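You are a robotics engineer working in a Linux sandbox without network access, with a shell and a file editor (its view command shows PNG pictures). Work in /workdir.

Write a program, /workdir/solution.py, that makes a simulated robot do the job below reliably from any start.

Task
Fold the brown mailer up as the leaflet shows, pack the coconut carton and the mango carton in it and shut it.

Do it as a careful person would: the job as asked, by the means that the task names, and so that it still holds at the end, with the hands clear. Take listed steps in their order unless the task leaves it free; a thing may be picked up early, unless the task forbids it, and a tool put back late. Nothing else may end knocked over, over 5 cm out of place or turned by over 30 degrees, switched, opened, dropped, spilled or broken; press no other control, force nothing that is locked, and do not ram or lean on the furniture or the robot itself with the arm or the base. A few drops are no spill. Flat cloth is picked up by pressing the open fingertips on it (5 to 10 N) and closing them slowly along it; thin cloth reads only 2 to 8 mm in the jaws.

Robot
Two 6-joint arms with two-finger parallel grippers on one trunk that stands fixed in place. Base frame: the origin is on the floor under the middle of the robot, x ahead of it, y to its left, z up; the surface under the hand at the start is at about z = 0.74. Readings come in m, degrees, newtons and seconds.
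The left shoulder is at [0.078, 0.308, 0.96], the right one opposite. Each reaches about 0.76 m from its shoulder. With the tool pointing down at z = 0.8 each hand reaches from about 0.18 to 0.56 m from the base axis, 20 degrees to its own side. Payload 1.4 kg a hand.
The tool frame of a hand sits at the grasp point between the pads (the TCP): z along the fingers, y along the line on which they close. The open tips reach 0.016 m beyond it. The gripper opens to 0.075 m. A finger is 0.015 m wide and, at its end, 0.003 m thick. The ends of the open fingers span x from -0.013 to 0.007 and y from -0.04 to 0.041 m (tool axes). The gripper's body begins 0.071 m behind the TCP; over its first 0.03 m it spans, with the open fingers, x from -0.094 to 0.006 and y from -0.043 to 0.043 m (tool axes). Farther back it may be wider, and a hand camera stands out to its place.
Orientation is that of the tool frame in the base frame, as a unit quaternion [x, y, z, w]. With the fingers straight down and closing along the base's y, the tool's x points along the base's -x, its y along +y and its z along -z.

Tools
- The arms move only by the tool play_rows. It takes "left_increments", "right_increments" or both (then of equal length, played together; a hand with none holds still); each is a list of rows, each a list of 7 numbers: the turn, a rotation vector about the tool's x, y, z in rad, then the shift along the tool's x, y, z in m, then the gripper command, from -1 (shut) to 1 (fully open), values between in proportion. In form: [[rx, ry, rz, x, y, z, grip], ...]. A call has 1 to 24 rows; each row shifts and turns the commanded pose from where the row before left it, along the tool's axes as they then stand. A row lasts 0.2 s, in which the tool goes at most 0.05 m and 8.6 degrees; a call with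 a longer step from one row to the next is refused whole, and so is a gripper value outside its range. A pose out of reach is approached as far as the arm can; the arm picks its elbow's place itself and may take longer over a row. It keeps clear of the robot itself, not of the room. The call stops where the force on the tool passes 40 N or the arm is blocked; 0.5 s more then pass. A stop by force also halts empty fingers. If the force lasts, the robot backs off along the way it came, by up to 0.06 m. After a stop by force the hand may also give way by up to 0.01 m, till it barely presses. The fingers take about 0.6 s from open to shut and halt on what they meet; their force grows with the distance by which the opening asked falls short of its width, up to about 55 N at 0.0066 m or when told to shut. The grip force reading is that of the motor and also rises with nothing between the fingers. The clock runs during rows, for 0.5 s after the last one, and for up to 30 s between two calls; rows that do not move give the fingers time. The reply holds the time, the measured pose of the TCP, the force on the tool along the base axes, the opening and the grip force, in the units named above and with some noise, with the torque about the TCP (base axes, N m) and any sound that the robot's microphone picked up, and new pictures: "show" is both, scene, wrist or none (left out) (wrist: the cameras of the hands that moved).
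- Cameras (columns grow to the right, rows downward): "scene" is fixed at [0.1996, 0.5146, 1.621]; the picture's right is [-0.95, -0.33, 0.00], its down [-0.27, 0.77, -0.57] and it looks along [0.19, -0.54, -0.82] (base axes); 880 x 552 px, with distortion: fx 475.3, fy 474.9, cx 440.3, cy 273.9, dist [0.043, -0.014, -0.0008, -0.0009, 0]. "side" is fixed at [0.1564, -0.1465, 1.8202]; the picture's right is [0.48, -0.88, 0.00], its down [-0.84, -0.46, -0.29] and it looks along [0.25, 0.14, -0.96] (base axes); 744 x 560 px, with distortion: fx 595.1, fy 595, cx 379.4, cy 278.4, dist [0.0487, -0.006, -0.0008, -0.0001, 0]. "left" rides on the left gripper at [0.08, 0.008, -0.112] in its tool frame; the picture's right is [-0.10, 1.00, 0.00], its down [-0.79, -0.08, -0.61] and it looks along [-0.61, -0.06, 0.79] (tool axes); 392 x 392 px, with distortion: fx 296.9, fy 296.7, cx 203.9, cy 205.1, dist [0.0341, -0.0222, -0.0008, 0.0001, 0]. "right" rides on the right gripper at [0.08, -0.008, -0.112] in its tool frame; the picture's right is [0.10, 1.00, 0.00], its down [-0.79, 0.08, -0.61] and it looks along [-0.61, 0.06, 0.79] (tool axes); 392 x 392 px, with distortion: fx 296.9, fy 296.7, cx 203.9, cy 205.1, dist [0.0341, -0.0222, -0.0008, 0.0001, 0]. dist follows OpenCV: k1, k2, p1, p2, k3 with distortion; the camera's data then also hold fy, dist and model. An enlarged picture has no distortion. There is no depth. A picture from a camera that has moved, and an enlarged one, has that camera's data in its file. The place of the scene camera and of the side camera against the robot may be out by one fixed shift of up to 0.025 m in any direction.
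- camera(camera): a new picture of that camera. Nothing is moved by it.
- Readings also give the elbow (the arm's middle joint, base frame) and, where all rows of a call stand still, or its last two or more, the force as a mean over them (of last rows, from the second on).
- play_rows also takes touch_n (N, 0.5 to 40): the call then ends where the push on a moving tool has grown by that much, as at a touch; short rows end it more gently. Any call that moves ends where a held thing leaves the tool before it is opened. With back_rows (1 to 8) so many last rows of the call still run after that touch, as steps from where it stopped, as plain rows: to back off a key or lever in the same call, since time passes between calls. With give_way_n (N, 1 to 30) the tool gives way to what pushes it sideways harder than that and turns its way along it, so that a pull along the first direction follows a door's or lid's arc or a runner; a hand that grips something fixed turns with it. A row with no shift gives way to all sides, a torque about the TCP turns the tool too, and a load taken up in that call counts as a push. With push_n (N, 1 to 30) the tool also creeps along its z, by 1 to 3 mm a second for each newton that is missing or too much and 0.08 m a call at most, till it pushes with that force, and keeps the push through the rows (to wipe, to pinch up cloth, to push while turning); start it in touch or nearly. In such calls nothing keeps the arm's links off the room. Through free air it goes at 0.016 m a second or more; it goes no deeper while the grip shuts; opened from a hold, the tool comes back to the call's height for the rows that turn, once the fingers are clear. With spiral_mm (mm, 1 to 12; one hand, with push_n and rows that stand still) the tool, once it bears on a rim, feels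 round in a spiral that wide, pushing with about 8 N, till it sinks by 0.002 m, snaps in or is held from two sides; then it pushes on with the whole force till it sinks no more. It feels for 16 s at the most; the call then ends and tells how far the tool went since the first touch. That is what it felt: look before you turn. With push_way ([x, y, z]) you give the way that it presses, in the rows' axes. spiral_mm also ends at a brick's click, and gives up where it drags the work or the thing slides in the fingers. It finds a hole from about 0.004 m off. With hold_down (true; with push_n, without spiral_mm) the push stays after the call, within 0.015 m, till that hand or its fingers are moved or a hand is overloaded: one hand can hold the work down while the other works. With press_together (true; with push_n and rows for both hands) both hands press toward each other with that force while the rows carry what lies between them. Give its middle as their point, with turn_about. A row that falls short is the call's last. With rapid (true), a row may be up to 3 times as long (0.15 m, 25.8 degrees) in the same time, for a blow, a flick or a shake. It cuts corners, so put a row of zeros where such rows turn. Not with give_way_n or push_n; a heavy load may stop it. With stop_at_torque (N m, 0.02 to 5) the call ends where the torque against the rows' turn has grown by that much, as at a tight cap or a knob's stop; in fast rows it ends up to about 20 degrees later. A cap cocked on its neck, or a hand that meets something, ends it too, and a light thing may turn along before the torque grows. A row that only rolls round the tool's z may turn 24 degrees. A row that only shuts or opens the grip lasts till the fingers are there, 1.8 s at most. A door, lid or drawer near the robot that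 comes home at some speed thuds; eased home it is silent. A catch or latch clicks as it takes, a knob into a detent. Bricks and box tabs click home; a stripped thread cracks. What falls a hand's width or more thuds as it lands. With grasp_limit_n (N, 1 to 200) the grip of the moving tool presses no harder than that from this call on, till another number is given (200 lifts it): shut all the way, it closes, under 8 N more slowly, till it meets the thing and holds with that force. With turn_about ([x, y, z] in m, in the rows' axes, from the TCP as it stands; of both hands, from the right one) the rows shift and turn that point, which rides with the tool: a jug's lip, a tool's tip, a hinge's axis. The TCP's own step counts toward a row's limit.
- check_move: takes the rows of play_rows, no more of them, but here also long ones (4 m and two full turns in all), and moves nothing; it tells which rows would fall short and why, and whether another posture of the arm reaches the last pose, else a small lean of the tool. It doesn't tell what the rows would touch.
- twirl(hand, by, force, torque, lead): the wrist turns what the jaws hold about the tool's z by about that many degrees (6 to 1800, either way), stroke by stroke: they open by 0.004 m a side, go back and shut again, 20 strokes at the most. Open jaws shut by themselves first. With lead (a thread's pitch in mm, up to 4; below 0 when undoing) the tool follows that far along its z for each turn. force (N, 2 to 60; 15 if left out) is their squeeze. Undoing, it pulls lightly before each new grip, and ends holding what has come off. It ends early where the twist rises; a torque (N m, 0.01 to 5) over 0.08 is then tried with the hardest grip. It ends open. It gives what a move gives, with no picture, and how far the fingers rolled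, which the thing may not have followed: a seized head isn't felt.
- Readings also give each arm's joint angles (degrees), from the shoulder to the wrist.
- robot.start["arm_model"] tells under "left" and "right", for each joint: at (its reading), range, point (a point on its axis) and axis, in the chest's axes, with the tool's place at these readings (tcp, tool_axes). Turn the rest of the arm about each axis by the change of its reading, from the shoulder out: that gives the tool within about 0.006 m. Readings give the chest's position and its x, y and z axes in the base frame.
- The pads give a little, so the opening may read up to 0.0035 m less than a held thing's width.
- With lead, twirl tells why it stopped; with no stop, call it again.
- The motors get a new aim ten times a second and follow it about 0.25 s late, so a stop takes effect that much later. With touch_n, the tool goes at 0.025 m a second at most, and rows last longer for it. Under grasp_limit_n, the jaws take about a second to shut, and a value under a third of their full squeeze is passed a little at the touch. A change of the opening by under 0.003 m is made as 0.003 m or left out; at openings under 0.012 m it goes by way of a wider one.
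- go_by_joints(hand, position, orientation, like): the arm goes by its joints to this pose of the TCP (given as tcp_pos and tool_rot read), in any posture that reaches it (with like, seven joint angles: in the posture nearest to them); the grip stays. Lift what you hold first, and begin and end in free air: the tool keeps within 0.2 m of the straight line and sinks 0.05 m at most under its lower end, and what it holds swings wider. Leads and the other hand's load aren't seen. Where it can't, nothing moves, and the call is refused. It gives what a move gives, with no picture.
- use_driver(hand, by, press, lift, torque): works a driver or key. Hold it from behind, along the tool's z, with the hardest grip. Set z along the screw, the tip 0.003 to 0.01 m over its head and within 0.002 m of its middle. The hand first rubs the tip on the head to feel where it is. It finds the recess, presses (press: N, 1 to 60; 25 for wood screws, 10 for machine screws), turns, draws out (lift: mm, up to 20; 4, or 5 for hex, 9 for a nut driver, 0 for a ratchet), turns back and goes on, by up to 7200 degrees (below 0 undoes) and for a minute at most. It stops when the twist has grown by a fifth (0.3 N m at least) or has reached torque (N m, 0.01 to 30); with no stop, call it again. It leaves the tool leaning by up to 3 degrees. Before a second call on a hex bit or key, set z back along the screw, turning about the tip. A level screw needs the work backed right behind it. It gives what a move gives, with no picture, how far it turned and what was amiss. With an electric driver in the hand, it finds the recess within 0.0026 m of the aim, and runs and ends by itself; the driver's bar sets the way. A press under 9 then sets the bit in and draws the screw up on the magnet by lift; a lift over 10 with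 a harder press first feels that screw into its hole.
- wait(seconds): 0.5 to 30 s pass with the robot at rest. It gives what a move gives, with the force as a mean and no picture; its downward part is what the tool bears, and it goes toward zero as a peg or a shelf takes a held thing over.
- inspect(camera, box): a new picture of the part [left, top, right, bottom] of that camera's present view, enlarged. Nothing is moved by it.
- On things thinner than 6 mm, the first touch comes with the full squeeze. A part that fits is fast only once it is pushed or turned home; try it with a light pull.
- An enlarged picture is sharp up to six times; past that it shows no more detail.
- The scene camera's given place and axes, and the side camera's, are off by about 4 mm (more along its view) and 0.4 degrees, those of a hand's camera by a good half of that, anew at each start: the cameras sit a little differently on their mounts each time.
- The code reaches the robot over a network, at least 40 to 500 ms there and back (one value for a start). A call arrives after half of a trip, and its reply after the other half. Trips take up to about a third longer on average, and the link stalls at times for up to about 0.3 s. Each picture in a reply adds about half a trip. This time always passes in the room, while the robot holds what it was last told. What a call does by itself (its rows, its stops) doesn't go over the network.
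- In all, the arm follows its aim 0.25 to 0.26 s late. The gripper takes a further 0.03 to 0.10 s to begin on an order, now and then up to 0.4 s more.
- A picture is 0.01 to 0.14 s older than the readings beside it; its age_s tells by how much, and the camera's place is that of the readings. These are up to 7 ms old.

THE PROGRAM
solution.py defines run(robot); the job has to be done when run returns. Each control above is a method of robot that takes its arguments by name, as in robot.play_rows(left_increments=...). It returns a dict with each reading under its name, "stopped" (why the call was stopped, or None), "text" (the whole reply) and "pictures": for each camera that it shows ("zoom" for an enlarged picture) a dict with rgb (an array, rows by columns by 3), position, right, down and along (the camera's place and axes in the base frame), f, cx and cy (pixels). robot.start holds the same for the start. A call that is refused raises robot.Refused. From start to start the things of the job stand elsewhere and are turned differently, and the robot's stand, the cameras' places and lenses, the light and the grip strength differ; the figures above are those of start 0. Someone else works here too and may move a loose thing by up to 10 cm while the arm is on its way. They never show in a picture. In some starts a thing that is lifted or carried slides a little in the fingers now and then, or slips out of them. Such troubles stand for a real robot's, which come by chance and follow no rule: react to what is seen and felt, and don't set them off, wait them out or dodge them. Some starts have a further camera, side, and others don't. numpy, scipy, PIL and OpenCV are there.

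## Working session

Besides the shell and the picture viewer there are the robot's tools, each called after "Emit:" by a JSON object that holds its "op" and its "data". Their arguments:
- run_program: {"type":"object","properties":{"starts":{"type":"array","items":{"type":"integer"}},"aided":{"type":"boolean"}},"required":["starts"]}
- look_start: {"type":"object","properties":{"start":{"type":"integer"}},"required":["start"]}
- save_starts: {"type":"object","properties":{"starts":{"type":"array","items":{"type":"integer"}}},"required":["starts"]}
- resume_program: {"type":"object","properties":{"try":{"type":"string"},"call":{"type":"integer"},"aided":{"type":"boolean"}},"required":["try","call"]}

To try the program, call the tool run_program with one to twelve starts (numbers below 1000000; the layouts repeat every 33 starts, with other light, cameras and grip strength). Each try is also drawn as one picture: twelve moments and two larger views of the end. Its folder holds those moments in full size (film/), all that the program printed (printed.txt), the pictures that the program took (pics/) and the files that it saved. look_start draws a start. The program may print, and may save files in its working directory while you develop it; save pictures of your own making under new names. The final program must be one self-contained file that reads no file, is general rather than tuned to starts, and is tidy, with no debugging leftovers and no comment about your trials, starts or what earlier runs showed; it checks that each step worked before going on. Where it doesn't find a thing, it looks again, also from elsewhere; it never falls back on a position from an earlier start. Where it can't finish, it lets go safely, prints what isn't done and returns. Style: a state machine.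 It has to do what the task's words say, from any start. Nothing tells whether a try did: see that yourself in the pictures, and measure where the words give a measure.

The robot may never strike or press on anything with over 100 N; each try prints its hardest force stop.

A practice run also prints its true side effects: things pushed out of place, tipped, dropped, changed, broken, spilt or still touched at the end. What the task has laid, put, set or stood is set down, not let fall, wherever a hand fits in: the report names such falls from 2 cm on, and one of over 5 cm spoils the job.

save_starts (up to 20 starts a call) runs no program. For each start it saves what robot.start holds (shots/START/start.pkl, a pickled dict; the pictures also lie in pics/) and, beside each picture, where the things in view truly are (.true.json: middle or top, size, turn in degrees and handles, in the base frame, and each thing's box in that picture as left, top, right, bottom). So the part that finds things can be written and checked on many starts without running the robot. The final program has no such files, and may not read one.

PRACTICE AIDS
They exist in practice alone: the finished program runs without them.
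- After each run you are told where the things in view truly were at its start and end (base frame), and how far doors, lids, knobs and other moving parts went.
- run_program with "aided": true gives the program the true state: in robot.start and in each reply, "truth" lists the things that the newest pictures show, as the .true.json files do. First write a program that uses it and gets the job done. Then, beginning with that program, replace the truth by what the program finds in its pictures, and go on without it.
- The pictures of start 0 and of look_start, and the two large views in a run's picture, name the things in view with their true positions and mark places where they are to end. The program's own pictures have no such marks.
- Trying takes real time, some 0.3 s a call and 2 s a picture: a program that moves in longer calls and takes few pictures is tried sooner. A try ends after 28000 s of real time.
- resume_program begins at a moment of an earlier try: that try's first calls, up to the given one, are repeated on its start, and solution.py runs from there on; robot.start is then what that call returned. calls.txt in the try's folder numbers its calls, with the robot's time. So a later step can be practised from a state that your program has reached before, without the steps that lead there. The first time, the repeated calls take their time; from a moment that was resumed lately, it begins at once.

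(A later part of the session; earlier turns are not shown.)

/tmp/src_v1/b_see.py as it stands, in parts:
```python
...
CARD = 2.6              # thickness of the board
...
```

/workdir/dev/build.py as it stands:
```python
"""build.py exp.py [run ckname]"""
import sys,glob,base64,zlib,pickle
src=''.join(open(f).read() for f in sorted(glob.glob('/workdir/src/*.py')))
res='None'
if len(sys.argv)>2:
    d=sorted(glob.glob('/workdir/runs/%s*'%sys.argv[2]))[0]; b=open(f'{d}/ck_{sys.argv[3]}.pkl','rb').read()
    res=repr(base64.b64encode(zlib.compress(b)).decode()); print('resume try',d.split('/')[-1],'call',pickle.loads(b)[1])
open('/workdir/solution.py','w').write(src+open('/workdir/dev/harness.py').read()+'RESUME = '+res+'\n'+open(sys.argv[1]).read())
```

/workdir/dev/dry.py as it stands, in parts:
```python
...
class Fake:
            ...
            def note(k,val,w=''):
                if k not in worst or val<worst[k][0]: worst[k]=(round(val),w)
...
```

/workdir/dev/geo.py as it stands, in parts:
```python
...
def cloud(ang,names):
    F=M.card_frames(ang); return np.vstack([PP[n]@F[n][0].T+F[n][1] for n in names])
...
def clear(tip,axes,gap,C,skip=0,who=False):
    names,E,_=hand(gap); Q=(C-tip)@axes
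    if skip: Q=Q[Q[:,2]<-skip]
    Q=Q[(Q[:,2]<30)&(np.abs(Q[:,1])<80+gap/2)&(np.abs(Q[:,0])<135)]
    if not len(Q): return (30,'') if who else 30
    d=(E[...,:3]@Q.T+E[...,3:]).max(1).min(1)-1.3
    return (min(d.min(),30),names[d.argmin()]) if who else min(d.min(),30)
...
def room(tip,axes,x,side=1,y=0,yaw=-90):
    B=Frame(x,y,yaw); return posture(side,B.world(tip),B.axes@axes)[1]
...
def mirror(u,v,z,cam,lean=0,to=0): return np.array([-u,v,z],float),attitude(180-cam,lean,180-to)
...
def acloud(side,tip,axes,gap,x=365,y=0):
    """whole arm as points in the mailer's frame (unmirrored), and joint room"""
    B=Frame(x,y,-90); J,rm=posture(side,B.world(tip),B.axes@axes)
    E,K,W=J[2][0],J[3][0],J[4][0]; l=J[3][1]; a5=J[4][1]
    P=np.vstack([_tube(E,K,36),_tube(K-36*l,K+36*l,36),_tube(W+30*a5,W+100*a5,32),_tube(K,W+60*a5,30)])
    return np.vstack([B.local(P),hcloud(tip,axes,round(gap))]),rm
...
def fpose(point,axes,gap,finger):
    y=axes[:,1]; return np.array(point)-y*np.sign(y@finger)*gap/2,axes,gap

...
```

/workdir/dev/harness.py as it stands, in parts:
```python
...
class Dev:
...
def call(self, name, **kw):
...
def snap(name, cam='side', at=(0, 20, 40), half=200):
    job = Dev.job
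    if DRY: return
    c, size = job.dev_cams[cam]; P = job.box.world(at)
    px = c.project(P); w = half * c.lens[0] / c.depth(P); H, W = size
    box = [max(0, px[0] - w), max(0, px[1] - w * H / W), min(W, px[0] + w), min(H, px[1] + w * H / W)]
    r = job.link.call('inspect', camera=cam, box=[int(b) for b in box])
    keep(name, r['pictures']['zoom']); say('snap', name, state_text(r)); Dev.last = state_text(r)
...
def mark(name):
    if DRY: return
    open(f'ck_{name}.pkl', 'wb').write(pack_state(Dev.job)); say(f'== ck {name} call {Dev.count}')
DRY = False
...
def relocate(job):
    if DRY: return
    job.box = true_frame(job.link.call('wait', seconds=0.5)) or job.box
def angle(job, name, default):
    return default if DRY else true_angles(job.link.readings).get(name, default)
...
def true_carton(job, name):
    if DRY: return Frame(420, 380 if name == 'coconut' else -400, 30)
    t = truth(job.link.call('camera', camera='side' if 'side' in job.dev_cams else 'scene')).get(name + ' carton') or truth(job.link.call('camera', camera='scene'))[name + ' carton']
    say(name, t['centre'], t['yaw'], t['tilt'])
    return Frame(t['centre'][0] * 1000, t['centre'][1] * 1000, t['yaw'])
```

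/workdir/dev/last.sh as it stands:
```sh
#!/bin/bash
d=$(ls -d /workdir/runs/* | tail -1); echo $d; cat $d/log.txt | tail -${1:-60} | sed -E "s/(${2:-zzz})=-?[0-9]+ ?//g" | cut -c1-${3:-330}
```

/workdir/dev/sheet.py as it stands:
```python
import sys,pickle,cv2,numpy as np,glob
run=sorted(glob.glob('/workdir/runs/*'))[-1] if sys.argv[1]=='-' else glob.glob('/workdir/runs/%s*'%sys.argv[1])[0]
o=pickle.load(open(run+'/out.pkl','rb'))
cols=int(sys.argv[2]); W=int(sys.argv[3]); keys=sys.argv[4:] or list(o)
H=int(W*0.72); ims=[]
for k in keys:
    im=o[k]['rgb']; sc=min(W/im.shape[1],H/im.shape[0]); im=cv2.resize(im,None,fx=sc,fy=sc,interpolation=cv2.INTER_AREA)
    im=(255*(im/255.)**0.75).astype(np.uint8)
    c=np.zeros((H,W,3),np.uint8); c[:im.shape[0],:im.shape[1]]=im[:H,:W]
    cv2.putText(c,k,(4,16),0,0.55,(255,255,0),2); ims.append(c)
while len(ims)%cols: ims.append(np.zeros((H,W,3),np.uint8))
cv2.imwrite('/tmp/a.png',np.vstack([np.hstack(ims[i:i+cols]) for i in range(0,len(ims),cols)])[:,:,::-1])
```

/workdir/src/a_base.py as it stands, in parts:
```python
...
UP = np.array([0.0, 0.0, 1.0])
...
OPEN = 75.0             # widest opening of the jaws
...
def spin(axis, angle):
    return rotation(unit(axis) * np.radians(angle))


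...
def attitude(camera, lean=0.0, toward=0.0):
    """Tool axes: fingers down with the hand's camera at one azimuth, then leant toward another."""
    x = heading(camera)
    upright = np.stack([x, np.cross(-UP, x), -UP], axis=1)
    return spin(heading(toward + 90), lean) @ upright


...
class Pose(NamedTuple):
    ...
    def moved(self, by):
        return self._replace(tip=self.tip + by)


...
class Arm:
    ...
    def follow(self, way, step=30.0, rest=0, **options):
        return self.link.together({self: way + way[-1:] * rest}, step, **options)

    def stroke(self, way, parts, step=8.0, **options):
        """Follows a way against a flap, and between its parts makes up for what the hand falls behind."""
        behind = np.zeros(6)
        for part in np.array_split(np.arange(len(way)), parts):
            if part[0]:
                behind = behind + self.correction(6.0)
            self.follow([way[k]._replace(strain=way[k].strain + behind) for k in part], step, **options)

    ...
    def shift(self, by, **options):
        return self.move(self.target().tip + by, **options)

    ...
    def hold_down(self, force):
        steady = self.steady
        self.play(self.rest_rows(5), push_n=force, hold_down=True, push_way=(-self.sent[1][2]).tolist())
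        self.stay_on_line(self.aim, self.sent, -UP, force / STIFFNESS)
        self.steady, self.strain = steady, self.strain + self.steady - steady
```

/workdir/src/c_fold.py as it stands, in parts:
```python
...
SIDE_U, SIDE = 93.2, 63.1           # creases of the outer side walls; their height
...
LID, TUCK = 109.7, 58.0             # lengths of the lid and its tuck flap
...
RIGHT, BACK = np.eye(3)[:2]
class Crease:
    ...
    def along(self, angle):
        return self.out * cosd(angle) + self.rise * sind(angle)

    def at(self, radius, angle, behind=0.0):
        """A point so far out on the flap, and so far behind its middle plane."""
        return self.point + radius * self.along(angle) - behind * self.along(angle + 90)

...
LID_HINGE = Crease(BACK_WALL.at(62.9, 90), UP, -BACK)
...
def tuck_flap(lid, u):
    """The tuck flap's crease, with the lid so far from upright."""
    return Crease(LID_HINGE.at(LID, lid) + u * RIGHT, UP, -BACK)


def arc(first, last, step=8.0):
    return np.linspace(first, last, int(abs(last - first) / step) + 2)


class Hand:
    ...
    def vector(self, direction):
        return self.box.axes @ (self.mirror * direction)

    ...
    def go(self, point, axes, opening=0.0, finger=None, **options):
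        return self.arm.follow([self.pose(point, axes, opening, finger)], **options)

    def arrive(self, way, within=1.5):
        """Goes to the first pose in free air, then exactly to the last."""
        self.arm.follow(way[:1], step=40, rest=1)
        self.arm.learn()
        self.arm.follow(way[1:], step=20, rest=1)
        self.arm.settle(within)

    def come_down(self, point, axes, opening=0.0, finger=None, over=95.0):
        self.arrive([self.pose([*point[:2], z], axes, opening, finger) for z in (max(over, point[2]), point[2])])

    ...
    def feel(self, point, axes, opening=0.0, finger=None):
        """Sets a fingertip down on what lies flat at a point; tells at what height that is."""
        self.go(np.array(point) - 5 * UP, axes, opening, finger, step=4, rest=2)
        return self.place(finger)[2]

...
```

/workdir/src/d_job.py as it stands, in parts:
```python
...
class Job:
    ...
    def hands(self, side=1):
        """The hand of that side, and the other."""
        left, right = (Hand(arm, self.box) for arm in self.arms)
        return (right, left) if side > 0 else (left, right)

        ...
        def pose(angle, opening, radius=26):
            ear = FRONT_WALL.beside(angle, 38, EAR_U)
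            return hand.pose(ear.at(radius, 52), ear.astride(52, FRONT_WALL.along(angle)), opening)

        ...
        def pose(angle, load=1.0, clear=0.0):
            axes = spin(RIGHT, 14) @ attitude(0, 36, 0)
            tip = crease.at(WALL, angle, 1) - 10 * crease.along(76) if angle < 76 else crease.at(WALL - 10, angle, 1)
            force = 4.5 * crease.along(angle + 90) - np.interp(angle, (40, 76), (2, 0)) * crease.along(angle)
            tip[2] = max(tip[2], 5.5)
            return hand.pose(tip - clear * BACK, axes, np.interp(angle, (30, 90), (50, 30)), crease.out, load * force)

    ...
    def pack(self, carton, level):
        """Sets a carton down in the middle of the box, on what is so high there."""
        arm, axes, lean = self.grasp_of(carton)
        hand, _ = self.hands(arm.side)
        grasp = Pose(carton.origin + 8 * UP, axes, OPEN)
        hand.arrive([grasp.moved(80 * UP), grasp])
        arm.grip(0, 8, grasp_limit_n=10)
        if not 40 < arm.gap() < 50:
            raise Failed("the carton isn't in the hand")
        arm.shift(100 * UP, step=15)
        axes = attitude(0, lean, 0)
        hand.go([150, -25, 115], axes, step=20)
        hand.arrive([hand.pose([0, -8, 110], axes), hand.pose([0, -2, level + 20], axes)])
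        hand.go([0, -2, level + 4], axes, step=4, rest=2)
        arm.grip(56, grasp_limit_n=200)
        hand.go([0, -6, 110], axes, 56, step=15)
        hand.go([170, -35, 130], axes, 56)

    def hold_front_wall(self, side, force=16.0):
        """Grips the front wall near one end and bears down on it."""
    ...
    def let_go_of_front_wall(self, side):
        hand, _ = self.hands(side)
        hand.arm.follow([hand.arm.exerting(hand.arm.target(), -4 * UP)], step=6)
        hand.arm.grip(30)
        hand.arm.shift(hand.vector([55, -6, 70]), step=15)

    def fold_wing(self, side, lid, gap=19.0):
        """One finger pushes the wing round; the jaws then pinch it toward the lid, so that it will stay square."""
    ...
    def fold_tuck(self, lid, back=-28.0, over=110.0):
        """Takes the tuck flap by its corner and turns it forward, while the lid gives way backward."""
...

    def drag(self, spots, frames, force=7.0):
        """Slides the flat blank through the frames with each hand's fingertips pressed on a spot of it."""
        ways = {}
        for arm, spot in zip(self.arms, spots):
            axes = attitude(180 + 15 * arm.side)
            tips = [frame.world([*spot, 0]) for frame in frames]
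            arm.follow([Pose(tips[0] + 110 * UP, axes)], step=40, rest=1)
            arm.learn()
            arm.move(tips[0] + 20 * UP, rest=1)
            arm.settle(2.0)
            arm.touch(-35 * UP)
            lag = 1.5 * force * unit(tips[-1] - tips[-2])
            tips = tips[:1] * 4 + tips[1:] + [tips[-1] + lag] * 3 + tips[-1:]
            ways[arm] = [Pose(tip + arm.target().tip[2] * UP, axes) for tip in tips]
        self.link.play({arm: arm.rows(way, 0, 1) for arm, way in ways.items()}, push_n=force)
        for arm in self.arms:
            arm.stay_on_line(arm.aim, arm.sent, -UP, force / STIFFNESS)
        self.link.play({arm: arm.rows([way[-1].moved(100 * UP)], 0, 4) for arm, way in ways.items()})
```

```bash
cd /workdir; dev/last.sh 70 'be.|fe.|in.|out.|top.|front' 220; python dev/sheet.py - 3 420
```

```text
/workdir/runs/060_start32
coconut [0.41, 0.363, 0.75] -131.0 0
mango [0.432, -0.413, 0.75] 156.0 0
#430 870s r tip 75 -18 112 |e 75 -10 2 |F 2 -2 -0 |g 45 right hand out of reach, approached as far as the arm can: row 3 (row 3: the arm would meet the other arm; short by 0.04 m and 0.0 degrees) [376 -9 1 -88/0] back=89
#431 871s r tip 74 -19 111 |e 74 -17 67 |F 2 -3 -1 |g 45 right hand out of reach, approached as far as the arm can: row 1 (row 1: the arm would meet the other arm; short by 0.018 m and 1.0 degrees) 
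#432 872s r tip 74 -19 110 |e 74 -17 82 |F 2 -2 -1 |g 45 right hand out of reach, approached as far as the arm can: row 2 (row 2: the arm would meet the other arm; short by 0.004 m and 0.0 degrees) 
#434 875s r tip 75 -19 110 |e 75 -13 -0 |F -1 1 -1 |g 56 right hand out of reach, approached as far as the arm can: row 1 (row 1: the arm would meet the other arm; short by 0.01 m and 1.0 degrees) [376 -10 1 -88/0] back=
packed [376 -10 1 -88/0] 
== ck packed call 439
#440 886s r tip 92 -57 114 |e -0 -1 -1 |F 2 0 0 |g 34  
#441 887s r tip 63 -54 76 |e -3 2 3 |F 1 1 2 |g 34  [375 -16 1 -87/0] back=89 
#442 888s r tip 63 -57 76 |e -3 -0 3 |F -1 1 1 |g 34  [375 -16 1 -87/0] back=89 
#443 890s r tip 65 -54 73 |e -1 2 -0 |F -1 -3 2 |g 34  [375 -22 1 -86/0] back=89 
#444 891s r tip 65 -55 73 |e -1 2 0 |F -2 1 1 |g 34  
#445 893s r tip 43 -61 44 |e 1 -4 -1 |F 2 -2 3 |g 34  [375 -33 1 -83/0] back=89 
#446 895s r tip 43 -56 44 |e 1 1 -1 |F 1 -1 2 |g 2  [375 -38 1 -88/0] back=89 
#447 898s r tip 45 -57 40 |e 3 -0 -5 |F 5 -3 25 |g 2  [376 -38 1 -88/0] back=90 
#449 901s l tip -166 103 159 |e -0 -1 6 |F 1 -3 0 |g 56 |O 3 -4 25  
#450 902s l tip -113 100 129 |e 3 -4 1 |F 0 1 0 |g 56 |O 5 -3 25  
#451 904s l tip -116 106 128 |e -0 2 0 |F 0 -3 0 |g 56 |O 3 -3 25  
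#452 905s l tip -115 101 125 |e 0 -3 -3 |F 0 -1 -1 |g 56 |O 4 -4 25  
#453 906s l tip -117 105 129 |e -1 2 1 |F 0 -2 -0 |g 56 |O 4 -5 25  
#454 908s l tip -118 68 126 |e -2 2 -2 |F -3 4 -1 |g 56 |O 4 -3 25  [376 -38 2 -88/0] back=91 lid=6 wL=18
#455 910s l tip -94 45 129 |e 1 -3 1 |F -1 4 -1 |g 56 |O 4 -3 24  [376 -38 1 -88/0] back=91 lid=4 wL=75
#456 912s l tip -69 52 130 |e -0 0 0 |F -3 -2 1 |g 56 |O 4 -2 25  [376 -38 1 -88/0] back=90 lid=-2 wL=114
#457 915s l tip -49 51 124 |e -3 1 -4 |F -2 -2 0 |g 18 |O 5 -4 25  [376 -38 1 -88/0] back=89 wL=156
#459 926s l tip -150 52 143 |e -2 4 -1 |F 1 2 -3 |g 56 |O 5 -3 24  [376 -38 1 -88/0] back=89 wL=92
wing [376 -38 1 -88/0] back=89 wL=92
snap w-1 [376 -38 1 -88/0] back=89 wL=92
#462 929s r tip 16 -54 42 |e 2 2 -3 |F 1 -3 6 |g 2  
#463 931s r tip 17 -54 41 |e 3 1 -4 |F -1 -0 4 |g 30  
#464 933s r tip 73 -61 111 |e 3 0 -4 |F -1 0 -2 |g 30  [376 -41 1 -88/0] wL=92
== ck wing-1 call 465
#466 936s l tip -90 -56 112 |e 2 1 -3 |F 2 1 -1 |g 34  
#467 938s l tip -67 -54 70 |e -1 2 -3 |F -0 0 2 |g 34  [376 -41 1 -88/0] back=89 wL=92
#468 939s l tip -68 -56 71 |e -2 1 -2 |F 1 2 -1 |g 34  
#469 941s l tip -65 -56 74 |e 1 1 1 |F 0 1 -1 |g 34  
#470 943s l tip -43 -56 46 |e -1 0 1 |F -2 -1 1 |g 34  
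#471 945s l tip -43 -55 46 |e -1 1 1 |F -2 -1 4 |g 2  [377 -41 1 -88/0] back=89 wL=92
#472 947s l tip -44 -56 43 |e -2 0 -2 |F -9 -3 20 |g 2  [377 -42 1 -88/0] back=89 wL=92
#474 950s r tip 169 96 150 |e 4 -7 -3 |F -1 -3 0 |g 56 |O -6 -2 20  [378 -42 1 -87/0] back=89 wL=92
#475 952s r tip 116 103 127 |e 0 -0 -1 |F 1 3 -1 |g 56 |O -5 -2 18  
#476 954s r tip 119 70 127 |e 2 4 -1 |F 3 4 -1 |g 56 |O -5 -2 20  [378 -42 2 -87/0] back=91 lid=7 wL=92 wR=15
#477 956s r tip 95 49 126 |e 1 1 -2 |F 4 3 -1 |g 56 |O -5 -2 18  [378 -42 2 -87/0] back=91 lid=5 wL=92 wR=74
#478 958s r tip 68 51 129 |e -1 -1 -0 |F 1 -2 0 |g 56 |O -4 -2 17  [378 -42 1 -87/0] back=90 lid=-2 wL=92 wR=115
#479 962s r tip 46 54 126 |e 0 5 -2 |F 1 2 -0 |g 17 |O -5 -2 20  [378 -42 1 -87/0] back=90 wL=92 wR=160
#481 972s r tip 148 54 146 |e -0 6 2 |F -2 -1 1 |g 56 |O -5 -1 18  [378 -42 1 -87/0] back=90 wL=92 wR=94
wing [378 -42 1 -87/0] back=90 wL=92 wR=94
snap w1 [378 -42 1 -87/0] back=90 wL=92 wR=94
== ck wing1 call 483
#485 977s r tip 164 13 235 |e -6 3 5 |F 0 -0 -1 |g 50 |O -5 -1 19  [378 -42 2 -87/0] back=90 wL=92 wR=94
#486 979s r tip 67 59 253 |e 1 -1 0 |F 1 -2 -1 |g 50 |O -4 -2 18  [378 -42 1 -87/0] back=90 wL=92 wR=94
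#487 981s r tip 31 60 199 |e 1 1 1 |F 0 1 0 |g 50 |O -3 -1 18  [378 -42 2 -87/0] back=90 wL=92 wR=94
#488 983s r tip 30 60 197 |e 0 1 -1 |F 1 -2 -0 |g 2 |O -4 -2 19  
#489 985s r tip 31 60 195 |e 1 -3 -0 |F 3 0 3 |g 2 |O -4 -2 17  [379 -42 1 -87/0] back=88 tuck=22 wL=92 wR=94
#490 986s r tip 31 71 188 |e 1 2 -0 |F 2 -1 4 |g 2 |O -5 -3 20  [379 -42 1 -87/0] back=86 lid=-8 tuck=53 wL=92 wR=94
#491 988s r tip 31 76 178 |e 1 1 1 |F 2 -1 3 |g 2 |O -3 -2 18  [379 -42 1 -87/0] back=85 lid=-13 tuck=79 wL=92 wR=94
#492 990s r tip 31 85 168 |e 1 0 4 |F 0 -3 4 |g 2 |O -3 -2 19  [379 -42 1 -87/0] back=85 lid=-18 tuck=103 wL=92 wR=94
#494 1000s r tip 29 60 190 |e -1 4 3 |F -1 0 -2 |g 40 |O -2 -1 17  [380 -41 2 -86/0] back=89 lid=-7 tuck=58 wL=92 wR=94
#495 1001s r tip 64 16 235 |e -4 6 12 |F -1 1 1 |g 40 |O -3 -1 18  [380 -41 2 -86/0] back=89 lid=-7 tuck=58 wL=92 wR=94
tuck [380 -41 2 -86/0] back=89 lid=-7 tuck=58 wL=92 wR=94
== ck tuck call 496
snap t [380 -41 2 -86/0] back=89 lid=-7 tuck=58 wL=92 wR=94
```

```bash
cd /workdir; python - <<'EOF'
s=open('src/d_job.py').read()
s=s.replace('''        hand.go([170, -35, 130], axes, 56)
''','''        hand.go([170, -35, 130], axes, 56)
        hand.go([260, -20, 170], attitude(0, 40, 0), 56)
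''')
b=s.index('    def drag(self')
new='''    def corner_pose(self, hand, lid, tuck, gape=0.0):
        """The hand astride the lid's corner: one fingertip on the tuck flap, the other on the lid."""
        front = tuck_flap(lid, 0).at(44, lid + tuck, 1.3)
        back = LID_HINGE.at(LID - 42, lid, 1.3)
        pitch = max(0.0, np.degrees(np.arctan2(*(back - front)[:0:-1])))
        opening = min(OPEN, np.linalg.norm(back - front) + gape)
        axes = spin(RIGHT, pitch) @ attitude(0, 10, 0)
        return hand.pose(back, axes, opening, BACK) if gape else hand.pose(front, axes, opening, -BACK)

    def lower_lid(self, lid, tuck):
        """Draws the lid down by its tuck flap, pinches the flap in and leads it behind the front wall."""
        hand, _ = self.hands(1)
        start = self.corner_pose(hand, lid, tuck - 4)
        hand.arrive([start.moved(45 * UP), start.moved(8 * UP)], 2.0)
        hand.arm.stroke([self.corner_pose(hand, angle, tuck + 8) for angle in arc(lid, 48, 5)], 3, 6)
        hand.arm.stroke([self.corner_pose(hand, 50, angle) for angle in arc(tuck + 8, 114, 5)], 3, 4)
        hand.arm.stroke([self.corner_pose(hand, angle, 114) for angle in arc(50, 66, 3)], 2, 4)
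        hand.arm.follow([self.corner_pose(hand, angle, 114, gape) for angle, gape in ((68, 8), (70, 18), (76, 30))], step=4)

'''
open('src/d_job.py','w').write(s[:b]+new+s[b:])
EOF
cat > /tmp/e7.py <<'EOF'
def experiment(job):
    Dev.quiet = True
    relocate(job)
    c = [true_carton(job, n) for n in ('coconut', 'mango')]
    if not DRY:
        job.pack(c[0], CARD); relocate(job)
        job.pack(c[1], CARD + 21); relocate(job)
    else:
        for h in job.hands(1): h.go([260, -20, 170], attitude(0, 40, 0), 56)
    note(job, 'packed'); mark('packed')
    for side in (-1, 1):
        job.hold_front_wall(-side); relocate(job)
        job.fold_wing(side, angle(job, 'lid', 0)); note(job, 'wing')
        if side < 0: job.let_go_of_front_wall(-side); relocate(job)
        mark('wing%d' % side)
    relocate(job)
    job.fold_tuck(angle(job, 'lid', 0)); note(job, 'tuck')
    job.let_go_of_front_wall(-1); job.hands(-1)[0].go([260, -20, 170], attitude(0, 40, 0), 56)
    relocate(job); mark('tuck'); snap('t', 'side')
    Dev.quiet = False; Dev.all = True
    job.lower_lid(angle(job, 'lid', -7), angle(job, 'tuck', 58)); note(job, 'low'); mark('low'); snap('l', 'side'); snap('l2', 'scene')
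EOF
python dev/build.py /tmp/e7.py 057 sides && python dev/dry.py
```

```text
resume try 057_start32 call 402
-- packed
-- wing-1
-- wing1
-- tuck
call 44 ['r'] {'ROOM': (-39, array([ 38.,  59.,  14., 101.,  98., -51.]))}
call 45 ['r'] {'ROOM': (-30, array([ 38.,  60.,  14., 100.,  98., -51.]))}
call 46 ['r'] {'ROOM': (-17, array([ 39.,  62.,  14.,  98.,  98., -51.]))}
-- low
calls 54 time 120
```

```bash
cd /workdir; cat > /tmp/g6.py <<'EOF'
exec(open('/workdir/dev/geo.py').read())
BOX=dict(front=90,back=90,outR=90,outL=90,topR=90,topL=90,inR=90,inL=90,feR=90,feL=90,beR=90,beL=90,wR=92,wL=92)
for side in (10,20,30,40):
  for pitch in (0,10,20):
    out=[]
    for L,T,up in ((-7,56,30),(-7,56,0),(10,66,0),(30,66,0),(48,66,0)):
        A=spin(RIGHT,pitch)@attitude(0,side,0)
        tip,A,g=fpose(tuck_flap(L,0).at(44,L+T,1.3)+up*UP,A,75,-BACK)
        out.append('%3d/%3d'%(room(tip,A,390),clear(tip,A,75,cloud(dict(BOX,lid=L,tuck=T),['lid']))))
    print(side,pitch,out)
EOF
python /tmp/g6.py
```

```text
10 0 ['-19/ 30', '-12/ 30', '  5/ 28', ' 20/ 16', ' 30/  6']
10 10 [' -5/ 30', '  3/ 28', ' 21/ 30', ' 32/ 22', ' 41/ 12']
10 20 [' 11/ 30', ' 19/ 30', ' 34/ 30', ' 42/ 28', ' 51/ 17']
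20 0 [' -7/ 30', ' -4/ 30', ' 19/ 26', ' 31/ 16', ' 41/  5']
20 10 ['  7/ 30', ' 15/ 25', ' 33/ 30', ' 43/ 21', ' 52/ 11']
20 20 [' 24/ 30', ' 32/ 27', ' 45/ 30', ' 54/ 26', ' 62/ 17']
30 0 ['  4/ 30', ' 12/ 29', ' 31/ 26', ' 42/ 16', ' 52/  4']
30 10 [' 20/ 30', ' 28/ 25', ' 44/ 30', ' 53/ 21', ' 63/ 10']
30 20 [' 36/ 30', ' 45/ 25', ' 56/ 30', ' 64/ 26', ' 56/ 17']
40 0 [' 17/ 30', ' 24/ 29', ' 42/ 26', ' 53/ 14', ' 56/  4']
40 10 [' 32/ 30', ' 40/ 24', ' 54/ 30', ' 61/ 20', ' 56/ 10']
40 20 [' 48/ 30', ' 56/ 23', ' 64/ 30', ' 57/ 26', ' 48/ 15']
```

```bash
cd /workdir; python - <<'EOF'
s=open('src/d_job.py').read()
s=s.replace("pitch = max(0.0, np.degrees(np.arctan2(*(back - front)[:0:-1])))","pitch = max(np.interp(lid, (0, 45), (20, 0)), np.degrees(np.arctan2(*(front - back)[2:], (back - front)[1])))")
s=s.replace("axes = spin(RIGHT, pitch) @ attitude(0, 10, 0)","axes = spin(RIGHT, -pitch) @ attitude(0, 16, 0)")
open('src/d_job.py','w').write(s)
EOF
cat > /tmp/g7.py <<'EOF'
exec(open('/workdir/dev/geo.py').read())
print(spin(RIGHT,20)@attitude(0,0,0))
for L,T in ((-7,56),(48,66),(50,90),(50,114),(66,114)):
    f=tuck_flap(L,0).at(44,L+T,1.3); b=LID_HINGE.at(LID-42,L,1.3); print(L,T,f,b,np.degrees(np.arctan2((f-b)[2],(b-f)[1])),np.linalg.norm(f-b))
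EOF
python /tmp/g7.py
```

```text
[[ 1.   0.   0. ]
 [ 0.  -0.9  0.3]
 [ 0.  -0.3 -0.9]]
-7 56 [  0.   37.5 202.9] [  0.   66.  131.2] 68.30276149397355 77.15983216957804
48 66 [  0.  -65.7 120.9] [  0.    7.1 110.5] 8.151414137248551 73.54979692210883
50 90 [  0.  -56.8 101.8] [  0.    5.5 108.7] -6.293138841321401 62.66562055864444
50 114 [  0.  -40.9  92.8] [  0.    5.5 108.7] -18.959772843974527 49.048189583045016
66 114 [  0.  -45.   64.8] [ 0.  -4.8 92.9] -34.9597728439745 49.048189583045
```

```bash
cd /workdir; python - <<'EOF'
s=open('src/d_job.py').read()
s=s.replace("np.degrees(np.arctan2(*(front - back)[2:], (back - front)[1])))","np.degrees(np.arctan2(*(back - front)[:0:-1])))")
s=s.replace("axes = spin(RIGHT, -pitch) @ attitude(0, 16, 0)","axes = spin(RIGHT, pitch) @ attitude(0, 16, 0)")
open('src/d_job.py','w').write(s)
EOF
python dev/build.py /tmp/e7.py 057 sides && python dev/dry.py
```

```text
resume try 057_start32 call 402
-- packed
-- wing-1
-- wing1
-- tuck
-- low
calls 54 time 119
```

Emit:
{"op": "resume_program", "data": {"try": "057_start32", "call": 402, "aided": true}}

```text
start 32: the program ran to its end; ended at 1043 s after 113 calls; force stops 0; side effects: none; picture: runs/061_start32/film.png
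truly, at the start (base frame, m): brown mailer middle [0.347, -0.007, 0.741], turned -97.0 degrees; coconut carton middle [0.411, 0.362, 0.75], turned -127.0 degrees; brown mailer inside top [0.351, -0.007, 0.743], turned -97.0 degrees; mango carton middle [0.432, -0.413, 0.75], turned 156.0 degrees; brown mailer left inner wall middle [0.369, 0.186, 0.741], turned to 0.0 degrees (shut 90.0, open 0.0); brown mailer left wall top middle [0.365, 0.152, 0.741], turned to 0.0 degrees (shut 90.0, open 0.0); brown mailer right inner wall middle [0.325, -0.2, 0.741], turned to 0.0 degrees (shut 90.0, open 0.0); brown mailer right wall top middle [0.329, -0.166, 0.741], turned to 0.0 degrees (shut 90.0, open 0.0); brown mailer left outer wall middle [0.361, 0.117, 0.741], turned to -0.0 degrees (shut 90.0, open 0.0); brown mailer right outer wall middle [0.333, -0.131, 0.741], turned to -0.0 degrees (shut 90.0, open 0.0); brown mailer right back ear middle [0.42, -0.131, 0.741], turned to 0.0 degrees (shut 90.0, open 0.0); brown mailer left front ear middle [0.274, 0.117, 0.741], turned to -0.0 degrees (shut 90.0, open 0.0); brown mailer left back ear middle [0.446, 0.097, 0.741], turned to 0.0 degrees (shut 90.0, open 0.0); brown mailer right front ear middle [0.248, -0.111, 0.741], turned to -0.0 degrees (shut 90.0, open 0.0); brown mailer right lid wing middle [0.509, -0.131, 0.741], turned to 0.0 degrees (shut 90.0, open 0.0); brown mailer back wall middle [0.435, -0.017, 0.741], turned to -0.0 degrees (shut 90.0, open 0.0)
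truly, at the end (base frame, m): brown mailer middle [0.389, -0.011, 0.741], turned -88.0 degrees; coconut carton middle [0.381, -0.011, 0.753], turned 90.0 degrees; brown mailer inside top [0.393, -0.011, 0.743], turned -88.0 degrees; mango carton middle [0.38, -0.009, 0.774], turned -86.0 degrees; brown mailer front wall middle [0.333, -0.013, 0.773], turned to 90.6 degrees (shut 90.0, open 0.0); brown mailer right wall top middle [0.392, -0.101, 0.805], turned to 89.4 degrees (shut 90.0, open 0.0); brown mailer right inner wall middle [0.392, -0.097, 0.774], turned to 90.0 degrees (shut 90.0, open 0.0); brown mailer left front ear middle [0.354, 0.078, 0.771], turned to 89.5 degrees (shut 90.0, open 0.0); brown mailer right outer wall middle [0.393, -0.104, 0.773], turned to 89.6 degrees (shut 90.0, open 0.0); brown mailer left wall top middle [0.385, 0.079, 0.804], turned to 90.8 degrees (shut 90.0, open 0.0); brown mailer left inner wall middle [0.385, 0.076, 0.773], turned to 88.6 degrees (shut 90.0, open 0.0); brown mailer back wall middle [0.446, -0.008, 0.773], turned to 89.2 degrees (shut 90.0, open 0.0); brown mailer left outer wall middle [0.385, 0.083, 0.773], turned to 89.6 degrees (shut 90.0, open 0.0); brown mailer lid middle [0.448, -0.008, 0.859], turned to -1.3 degrees (shut 90.0, open 0.0); brown mailer right back ear middle [0.424, -0.099, 0.772], turned to 89.5 degrees (shut 90.0, open 0.0); brown mailer right lid wing middle [0.428, -0.09, 0.861], turned to 93.6 degrees (shut 90.0, open 0.0)
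truly, parts that move: brown mailer left inner wall turns from 90 (shut) to 0 (open) degrees: 0 at the start, 0 to 88.6 on the way, 88.6 at the end; brown mailer left wall top turns from 90 (shut) to 0 (open) degrees: 0 at the start, 0 to 90.8 on the way, 90.8 at the end; brown mailer right inner wall turns from 90 (shut) to 0 (open) degrees: 0 at the start, 0 to 90 on the way, 90 at the end; brown mailer right wall top turns from 90 (shut) to 0 (open) degrees: 0 at the start, 0 to 89.4 on the way, 89.4 at the end; brown mailer left outer wall turns from 90 (shut) to 0 (open) degrees: -0 at the start, -0 to 89.6 on the way, 89.6 at the end; brown mailer right outer wall turns from 90 (shut) to 0 (open) degrees: -0 at the start, -0 to 89.6 on the way, 89.6 at the end; brown mailer right back ear turns from 90 (shut) to 0 (open) degrees: 0 at the start, 0 to 89.5 on the way, 89.5 at the end; brown mailer left front ear turns from 90 (shut) to 0 (open) degrees: -0 at the start, -0 to 89.5 on the way, 89.5 at the end
```

```bash
cd /workdir; dev/last.sh 70 'be.|fe.|in.|out.|top.' 220; python dev/sheet.py - 3 420
```

```text
/workdir/runs/061_start32
coconut [0.41, 0.363, 0.75] -131.0 0
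mango [0.432, -0.413, 0.75] 156.0 0
packed [378 -10 1 -89/0] back=89 front=90 
== ck packed call 439
wing [379 -9 1 -89/0] back=90 front=91 wL=93
== ck wing-1 call 461
wing [381 -10 1 -89/0] back=90 front=91 wL=93 wR=94
== ck wing1 call 479
tuck [381 -11 2 -89/0] back=89 front=91 lid=-6 tuck=60 wL=93 wR=94
== ck tuck call 499
snap t [382 -11 1 -89/0] back=89 front=91 lid=-6 tuck=60 wL=93 wR=94
#501 1017s r tip -3 71 260 |e -3 2 -0 |F 2 -4 -1 |g 75  [382 -11 1 -89/0] back=89 lid=-6 tuck=60 wL=93 wR=94
#502 1018s r tip 3 65 221 |e 3 -5 -2 |F -2 2 0 |g 75  [382 -11 1 -89/0] back=89 lid=-6 tuck=62 wL=93 wR=94
#503 1019s r tip -0 71 224 |e -0 1 0 |F -1 1 1 |g 75  [382 -11 1 -89/0] back=89 lid=-6 tuck=60 wL=93 wR=94
#504 1022s r tip -2 35 196 |e -2 3 2 |F -3 3 2 |g 75  [382 -11 1 -89/0] back=91 front=91 lid=8 tuck=70 wL=93 wR=94
#505 1025s r tip 0 2 167 |e 0 5 6 |F 3 -3 9 |g 75  [382 -11 1 -89/0] back=91 front=91 tuck=94 wL=93 wR=94
#506 1028s r tip 4 -41 117 |e 4 -12 -3 |F 1 -2 2 |g 75  [382 -11 1 -89/0] back=90 front=91 tuck=120 wL=93 wR=94
#507 1030s r tip 2 -33 110 |e 2 -5 2 |F -1 2 -0 |g 66  [389 -11 2 -88/0] back=89 front=91 lid=-2 tuck=109 wL=93 wR=94
#508 1033s r tip -0 -23 103 |e -0 -0 0 |F -1 1 -1 |g 56  [389 -11 1 -88/0] back=89 front=91 tuck=68 wL=93 wR=94
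#509 1034s r tip 1 -20 101 |e 1 -2 -0 |F -2 1 0 |g 49  
#510 1036s r tip 3 -29 91 |e 3 -7 1 |F -1 2 0 |g 49  
#511 1038s r tip 2 -28 79 |e 2 -3 1 |F 0 0 2 |g 49  
#512 1041s r tip 6 -43 60 |e 6 -7 5 |F 1 0 1 |g 75  [389 -11 1 -88/0] back=89 front=91 wL=93 wR=94
low [389 -11 1 -88/0] back=89 front=91 wL=93 wR=94
== ck low call 513
snap l [389 -11 1 -88/0] back=89 front=91 wR=94
snap l2 [389 -11 1 -88/0] back=89 front=91 wR=94
```

View /tmp/a.png

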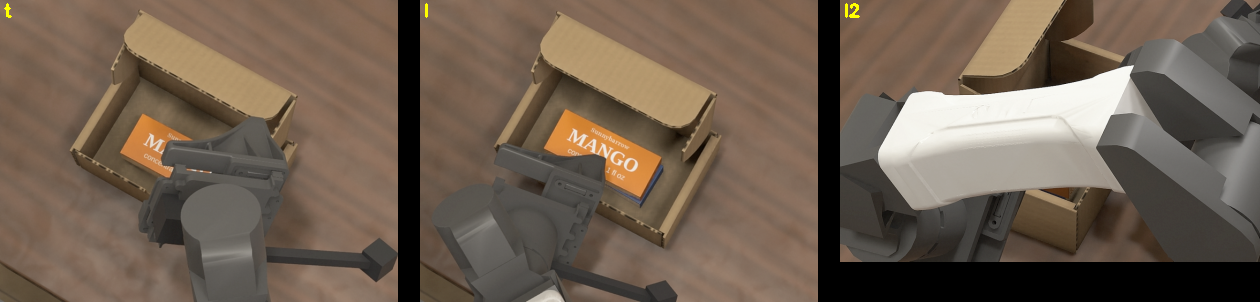

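```bash
cd /workdir; python - <<'EOF'
s=open('src/d_job.py').read()
a=s.index('    def corner_pose(self'); b=s.index('    def drag(self')
new='''    def corner_pose(self, hand, lid, tuck, radius, pitch, gape=0.0):
        """The hand astride the lid's corner: one fingertip so far out on the tuck flap, the other on the lid."""
        axes = spin(RIGHT, pitch) @ attitude(0, 16, 0)
        front, across, normal = tuck_flap(lid, 0).at(radius, lid + tuck, 1.3), -axes[:, 1], LID_HINGE.along(lid + 90)
        opening = (LID_HINGE.at(0, lid, 1.3) - front) @ normal / (across @ normal)
        return hand.pose(front + opening * across, axes, min(OPEN, opening + gape), BACK)

    def lower_lid(self, lid, tuck):
        """Draws the lid down by its corner, pinches the tuck flap in and leads it behind the front wall."""
        hand, _ = self.hands(1)
        start = self.corner_pose(hand, lid, tuck, 17, 18)
        hand.arrive([start.moved(45 * UP), start.moved(10 * UP)], 2.0)
        ways = [[(angle, 76, 17, np.interp(angle, (0, 45), (18, 0))) for angle in arc(lid, 48, 4)],
                [(48, 80, radius, 0) for radius in arc(17, 44, 4)],
                [(50, angle, 44, (angle - 78) / 2) for angle in arc(80, 114, 4)],
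                [(angle, 114, 44, angle - 32) for angle in arc(50, 66, 3)],
                [(68, 114, 44, 34, 8), (70, 114, 44, 34, 18), (76, 114, 44, 34, 30)]]
        for way in ways:
            hand.arm.stroke([self.corner_pose(hand, *each) for each in way], 3, 4)

'''
open('src/d_job.py','w').write(s[:a]+new+s[b:])
EOF
cat > /tmp/e8.py <<'EOF'
def experiment(job):
    Dev.quiet = False; Dev.all = True
    relocate(job)
    job.lower_lid(angle(job, 'lid', -6), angle(job, 'tuck', 60)); note(job, 'low'); mark('low'); snap('l', 'side'); snap('l2', 'scene')
EOF
python dev/build.py /tmp/e8.py 061 tuck && python dev/dry.py
```

```text
resume try 061_start32 call 499
-- low
calls 17 time 29
```

Emit:
{"op": "resume_program", "data": {"try": "061_start32", "call": 499, "aided": true}}

```text
start 32: the program ran to its end; ended at 1055 s after 24 calls; force stops 0; side effects: mailer lid is still touched; mailer flap is still touched; picture: runs/062_start32/film.png
truly, at the start (base frame, m): brown mailer middle [0.347, -0.007, 0.741], turned -97.0 degrees; coconut carton middle [0.411, 0.362, 0.75], turned -127.0 degrees; brown mailer inside top [0.351, -0.007, 0.743], turned -97.0 degrees; mango carton middle [0.432, -0.413, 0.75], turned 156.0 degrees; brown mailer left inner wall middle [0.369, 0.186, 0.741], turned to 0.0 degrees (shut 90.0, open 0.0); brown mailer left wall top middle [0.365, 0.152, 0.741], turned to 0.0 degrees (shut 90.0, open 0.0); brown mailer right inner wall middle [0.325, -0.2, 0.741], turned to 0.0 degrees (shut 90.0, open 0.0); brown mailer right wall top middle [0.329, -0.166, 0.741], turned to 0.0 degrees (shut 90.0, open 0.0); brown mailer left outer wall middle [0.361, 0.117, 0.741], turned to -0.0 degrees (shut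 90.0, open 0.0); brown mailer right outer wall middle [0.333, -0.131, 0.741], turned to -0.0 degrees (shut 90.0, open 0.0); brown mailer right back ear middle [0.42, -0.131, 0.741], turned to 0.0 degrees (shut 90.0, open 0.0); brown mailer left front ear middle [0.274, 0.117, 0.741], turned to -0.0 degrees (shut 90.0, open 0.0); brown mailer left back ear middle [0.446, 0.097, 0.741], turned to 0.0 degrees (shut 90.0, open 0.0); brown mailer right front ear middle [0.248, -0.111, 0.741], turned to -0.0 degrees (shut 90.0, open 0.0); brown mailer right lid wing middle [0.509, -0.131, 0.741], turned to 0.0 degrees (shut 90.0, open 0.0); brown mailer back wall middle [0.435, -0.017, 0.741], turned to -0.0 degrees (shut 90.0, open 0.0)
truly, at the end (base frame, m): brown mailer middle [0.415, -0.007, 0.741], turned -89.0 degrees; coconut carton middle [0.403, -0.008, 0.753], turned 88.0 degrees; brown mailer inside top [0.419, -0.007, 0.743], turned -89.0 degrees; mango carton middle [0.403, -0.005, 0.774], turned -88.0 degrees; brown mailer tuck flap middle [0.341, -0.008, 0.802], turned to 49.6 degrees (shut 90.0, open 0.0); brown mailer front wall middle [0.359, -0.008, 0.773], turned to 90.6 degrees (shut 90.0, open 0.0); brown mailer lid middle [0.416, -0.007, 0.813], turned to 80.4 degrees (shut 90.0, open 0.0); brown mailer right lid wing middle [0.413, -0.088, 0.79], turned to 93.6 degrees (shut 90.0, open 0.0); brown mailer right wall top middle [0.416, -0.097, 0.805], turned to 89.4 degrees (shut 90.0, open 0.0); brown mailer right inner wall middle [0.416, -0.093, 0.774], turned to 90.0 degrees (shut 90.0, open 0.0); brown mailer left front ear middle [0.383, 0.083, 0.771], turned to 89.5 degrees (shut 90.0, open 0.0); brown mailer left lid wing middle [0.411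, 0.074, 0.79], turned to 92.6 degrees (shut 90.0, open 0.0); brown mailer right outer wall middle [0.416, -0.101, 0.773], turned to 89.6 degrees (shut 90.0, open 0.0); brown mailer left wall top middle [0.414, 0.083, 0.804], turned to 90.8 degrees (shut 90.0, open 0.0); brown mailer left inner wall middle [0.414, 0.079, 0.773], turned to 88.6 degrees (shut 90.0, open 0.0); brown mailer left outer wall middle [0.414, 0.086, 0.773], turned to 89.6 degrees (shut 90.0, open 0.0)
truly, parts that move: brown mailer left inner wall turns from 90 (shut) to 0 (open) degrees: 0 at the start, 0 to 88.6 on the way, 88.6 at the end; brown mailer left wall top turns from 90 (shut) to 0 (open) degrees: 0 at the start, 0 to 90.8 on the way, 90.8 at the end; brown mailer right inner wall turns from 90 (shut) to 0 (open) degrees: 0 at the start, 0 to 90 on the way, 90 at the end; brown mailer right wall top turns from 90 (shut) to 0 (open) degrees: 0 at the start, 0 to 89.4 on the way, 89.4 at the end; brown mailer left outer wall turns from 90 (shut) to 0 (open) degrees: -0 at the start, -0 to 89.6 on the way, 89.6 at the end; brown mailer right outer wall turns from 90 (shut) to 0 (open) degrees: -0 at the start, -0 to 89.6 on the way, 89.6 at the end; brown mailer right back ear turns from 90 (shut) to 0 (open) degrees: 0 at the start, 0 to 0 on the way, 0 at the end; brown mailer left front ear turns from 90 (shut) to 0 (open) degrees: -0 at the start, -0 to 89.5 on the way, 89.5 at the end
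```

```bash
cd /workdir; dev/last.sh 70 'be.|fe.|in.|out.|top.' 220; python dev/sheet.py - 3 420
```

```text
/workdir/runs/062_start32
#501 1018s r tip -1 64 232 |e -1 2 0 |F 3 -2 -1 |g 16  [382 -11 1 -89/0] back=89 front=91 lid=-6 tuck=60 wL=93 wR=94
#502 1019s r tip 2 59 193 |e 2 -3 -3 |F -2 1 1 |g 16  [382 -11 1 -89/0] back=89 front=91 lid=-5 tuck=63 wL=93 wR=94
#503 1020s r tip -1 64 200 |e -1 2 3 |F -1 -1 -0 |g 16  [382 -11 1 -89/0] back=89 front=91 lid=-5 tuck=60 wL=93 wR=94
#504 1022s r tip -1 60 195 |e -1 -2 -2 |F -2 4 1 |g 16  
#505 1023s r tip -0 63 198 |e -0 0 1 |F -2 0 -1 |g 16  
#506 1026s r tip -2 36 182 |e -2 6 5 |F -0 1 2 |g 19  [382 -11 1 -89/0] back=91 front=91 lid=9 tuck=66 wL=93 wR=94
#507 1029s r tip -1 -4 159 |e -1 -1 1 |F 0 0 3 |g 19  [382 -11 1 -89/0] back=91 front=91 lid=30 tuck=72 wL=93 wR=94
#508 1032s r tip 2 -33 128 |e 2 -6 -1 |F -0 1 4 |g 26  [382 -11 1 -89/0] back=91 front=91 lid=51 tuck=64 wL=93 wR=94
#509 1034s r tip 2 -32 126 |e 2 -5 2 |F 1 -0 3 |g 38  [382 -11 1 -89/0] back=91 front=91 lid=49 tuck=66 wL=93 wR=94
#510 1035s r tip 1 -29 118 |e 1 -2 1 |F 0 -1 3 |g 56  [382 -11 1 -89/0] back=91 front=91 lid=49 tuck=75 wL=93 wR=94
#511 1037s r tip 1 -27 110 |e 1 0 -2 |F 3 -3 2 |g 66  [382 -11 1 -89/0] back=91 front=91 lid=50 tuck=79 wL=93 wR=94
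#512 1039s r tip 1 -31 108 |e 1 -5 3 |F -1 1 1 |g 61  [381 -11 1 -89/0] back=91 front=91 lid=53 tuck=81 wL=93 wR=94
#513 1040s r tip 2 -27 102 |e 2 -5 -0 |F -1 1 1 |g 55  [385 -10 2 -89/0] back=91 front=91 lid=57 tuck=86 wL=93 wR=94
#514 1042s r tip 1 -18 100 |e 1 -0 -0 |F -1 0 1 |g 49  [398 -10 1 -89/0] back=91 front=91 lid=59 tuck=89 wL=93 wR=94
#515 1044s r tip 2 -26 96 |e 2 -6 3 |F -1 1 1 |g 49  [401 -10 1 -89/0] back=91 front=91 lid=63 tuck=75 wL=93 wR=94
#516 1046s r tip 2 -26 87 |e 2 -3 1 |F -1 -0 2 |g 49  [402 -9 1 -89/0] back=91 front=91 lid=68 tuck=76 wL=93 wR=94
#517 1047s r tip 2 -24 78 |e 2 0 -0 |F 0 -1 2 |g 49  [407 -9 1 -89/0] back=91 front=91 lid=73 tuck=77 wL=93 wR=94
#518 1049s r tip 2 -28 78 |e 2 -1 5 |F -1 2 1 |g 59  [408 -9 1 -89/0] back=91 front=91 lid=71 tuck=73 wL=93 wR=94
#519 1051s r tip 2 -29 72 |e 2 2 5 |F 2 -3 5 |g 70  [409 -8 1 -89/0] back=91 front=91 lid=71 tuck=67 wL=93 wR=94
#520 1052s r tip 2 -27 58 |e 2 1 0 |F 1 -3 6 |g 74  [415 -7 1 -89/0] back=91 front=91 lid=80 tuck=50 wL=93 wR=94
low [415 -7 1 -89/0] back=91 front=91 lid=80 tuck=50 wL=93 wR=94
== ck low call 521
snap l [415 -7 1 -89/0] front=91 lid=80 tuck=50 wL=93 wR=94
snap l2 [415 -7 1 -89/0] front=91 lid=80 tuck=50 wL=93 wR=94
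```

```bash
cd /workdir; python - <<'EOF'
s=open('src/d_job.py').read()
a=s.index('    def corner_pose(self')
new='''    def hold_rim(self, side, force=18.0):
        """Bears down on a side wall's top, clear of the lid's way."""
        hand, _ = self.hands(side)
        axes, spot = attitude(270, 30, 0), np.array([SIDE_U - 2, -12, SIDE + CARD])
        hand.come_down(spot + 8 * UP, axes, finger=None, over=120)
        level = hand.feel(spot, axes)
        hand.arm.follow([hand.pose([*spot[:2], level], axes, force=-0.8 * force * UP)], step=4)
        hand.arm.hold_down(force)

'''
s=s[:a]+new+s[a:]
s=s.replace('''                [(68, 114, 44, 34, 8), (70, 114, 44, 34, 18), (76, 114, 44, 34, 30)]]''','''                [(68, 114, 44, 34, 8), (70, 114, 44, 34, 18), (76, 114, 44, 30, 30)]]''')
open('src/d_job.py','w').write(s)
EOF
cat > /tmp/g8.py <<'EOF'
exec(open('/workdir/dev/geo.py').read())
BOX=dict(front=90,back=90,outR=90,outL=90,topR=90,topL=90,inR=90,inL=90,feR=90,feL=90,beR=90,beL=90,wR=92,wL=92)
def cp(lid,tuck,radius,pitch,side,u):
    axes = spin(RIGHT, pitch) @ attitude(0, side, 0)
    front, across, normal = tuck_flap(lid, u).at(radius, lid + tuck, 1.3), -axes[:, 1], LID_HINGE.along(lid + 90)
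    o = (LID_HINGE.at(0, lid, 1.3) - front) @ normal / (across @ normal)
    return front+o/2*across,axes,round(o)
for hl,ht in ((30,0),(40,0),(45,330)):
  hp=mirror(91,-12,65.7,270,hl,ht); H,rm=acloud(-1,*hp,0,382); T=cKDTree(H)
  print(hl,ht,'room',rm,[round(clear(*hp,0,cloud(dict(BOX,lid=L,tuck=110),['lid','wL','tuck']))) for L in (0,30,50,70,85)])
  for side in (16,28):
    out=[]
    for c in ((-6,70,17,18),(30,72,17,6),(48,80,44,0),(50,114,44,18),(66,114,44,34)):
        P,rm=acloud(1,*cp(*c,side,0),382); out.append('%d/%d'%(rm,T.query(P)[0].min()))
    print('   ',side,out)
EOF
python /tmp/g8.py
```

```text
30 0 room 58.60161849280426 [5, 4, 5, 5, 4]
    16 ['37/70', '35/69', '40/39', '62/35', '51/33']
    28 ['51/89', '48/82', '53/63', '57/59', '41/57']
40 0 room 49.53522065412386 [15, 8, 5, 5, 4]
    16 ['37/96', '35/86', '40/57', '62/52', '51/46']
    28 ['51/105', '48/97', '53/80', '57/75', '41/70']
45 330 room 37.053141874191425 [17, 8, 5, 4, 4]
    16 ['37/81', '35/79', '40/48', '62/47', '51/37']
    28 ['51/102', '48/97', '53/72', '57/71', '41/61']
```

```bash
cd /workdir; sed -i 's/axes, spot = attitude(270, 30, 0), np.array/axes, spot = attitude(270, 35, 0), np.array/' src/d_job.py
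cat > /tmp/e8.py <<'EOF'
def experiment(job):
    Dev.quiet = False; Dev.all = True
    relocate(job)
    job.hands(1)[0].go([120, 0, 240], attitude(0, 35, 0), 30)
    job.hands(-1)[0].go([150, -20, 150], attitude(270, 35, 0), 0)
    job.hold_rim(-1); relocate(job); mark('rim')
    job.lower_lid(angle(job, 'lid', -6), angle(job, 'tuck', 60)); note(job, 'low'); mark('low'); snap('l', 'side')
    hand, holder = job.hands(1)
    hand.arm.shift(40 * UP); note(job, 'up')
    holder.arm.shift(holder.vector([60, 0, 70]))
    hand.go([0, -30, 125], attitude(0, 16, 0), 0); note(job, 'free'); snap('m', 'side')
    for z in (80, 72, 68, 64, 60):
        hand.go([0, -35, z], attitude(0, 16, 0), 0, step=4, rest=2)
    job.link.call('wait', seconds=5); note(job, 'down')
    hand.arm.shift(60 * UP, step=8); note(job, 'up'); job.link.call('wait', seconds=10); note(job, 'later')
    hand.go([250, -30, 150], attitude(0, 16, 0), 0); snap('e', 'side'); snap('f', 'scene')
EOF
python dev/build.py /tmp/e8.py 061 tuck && python dev/dry.py
```

```text
resume try 061_start32 call 499
-- rim
-- low
calls 33 time 70
```

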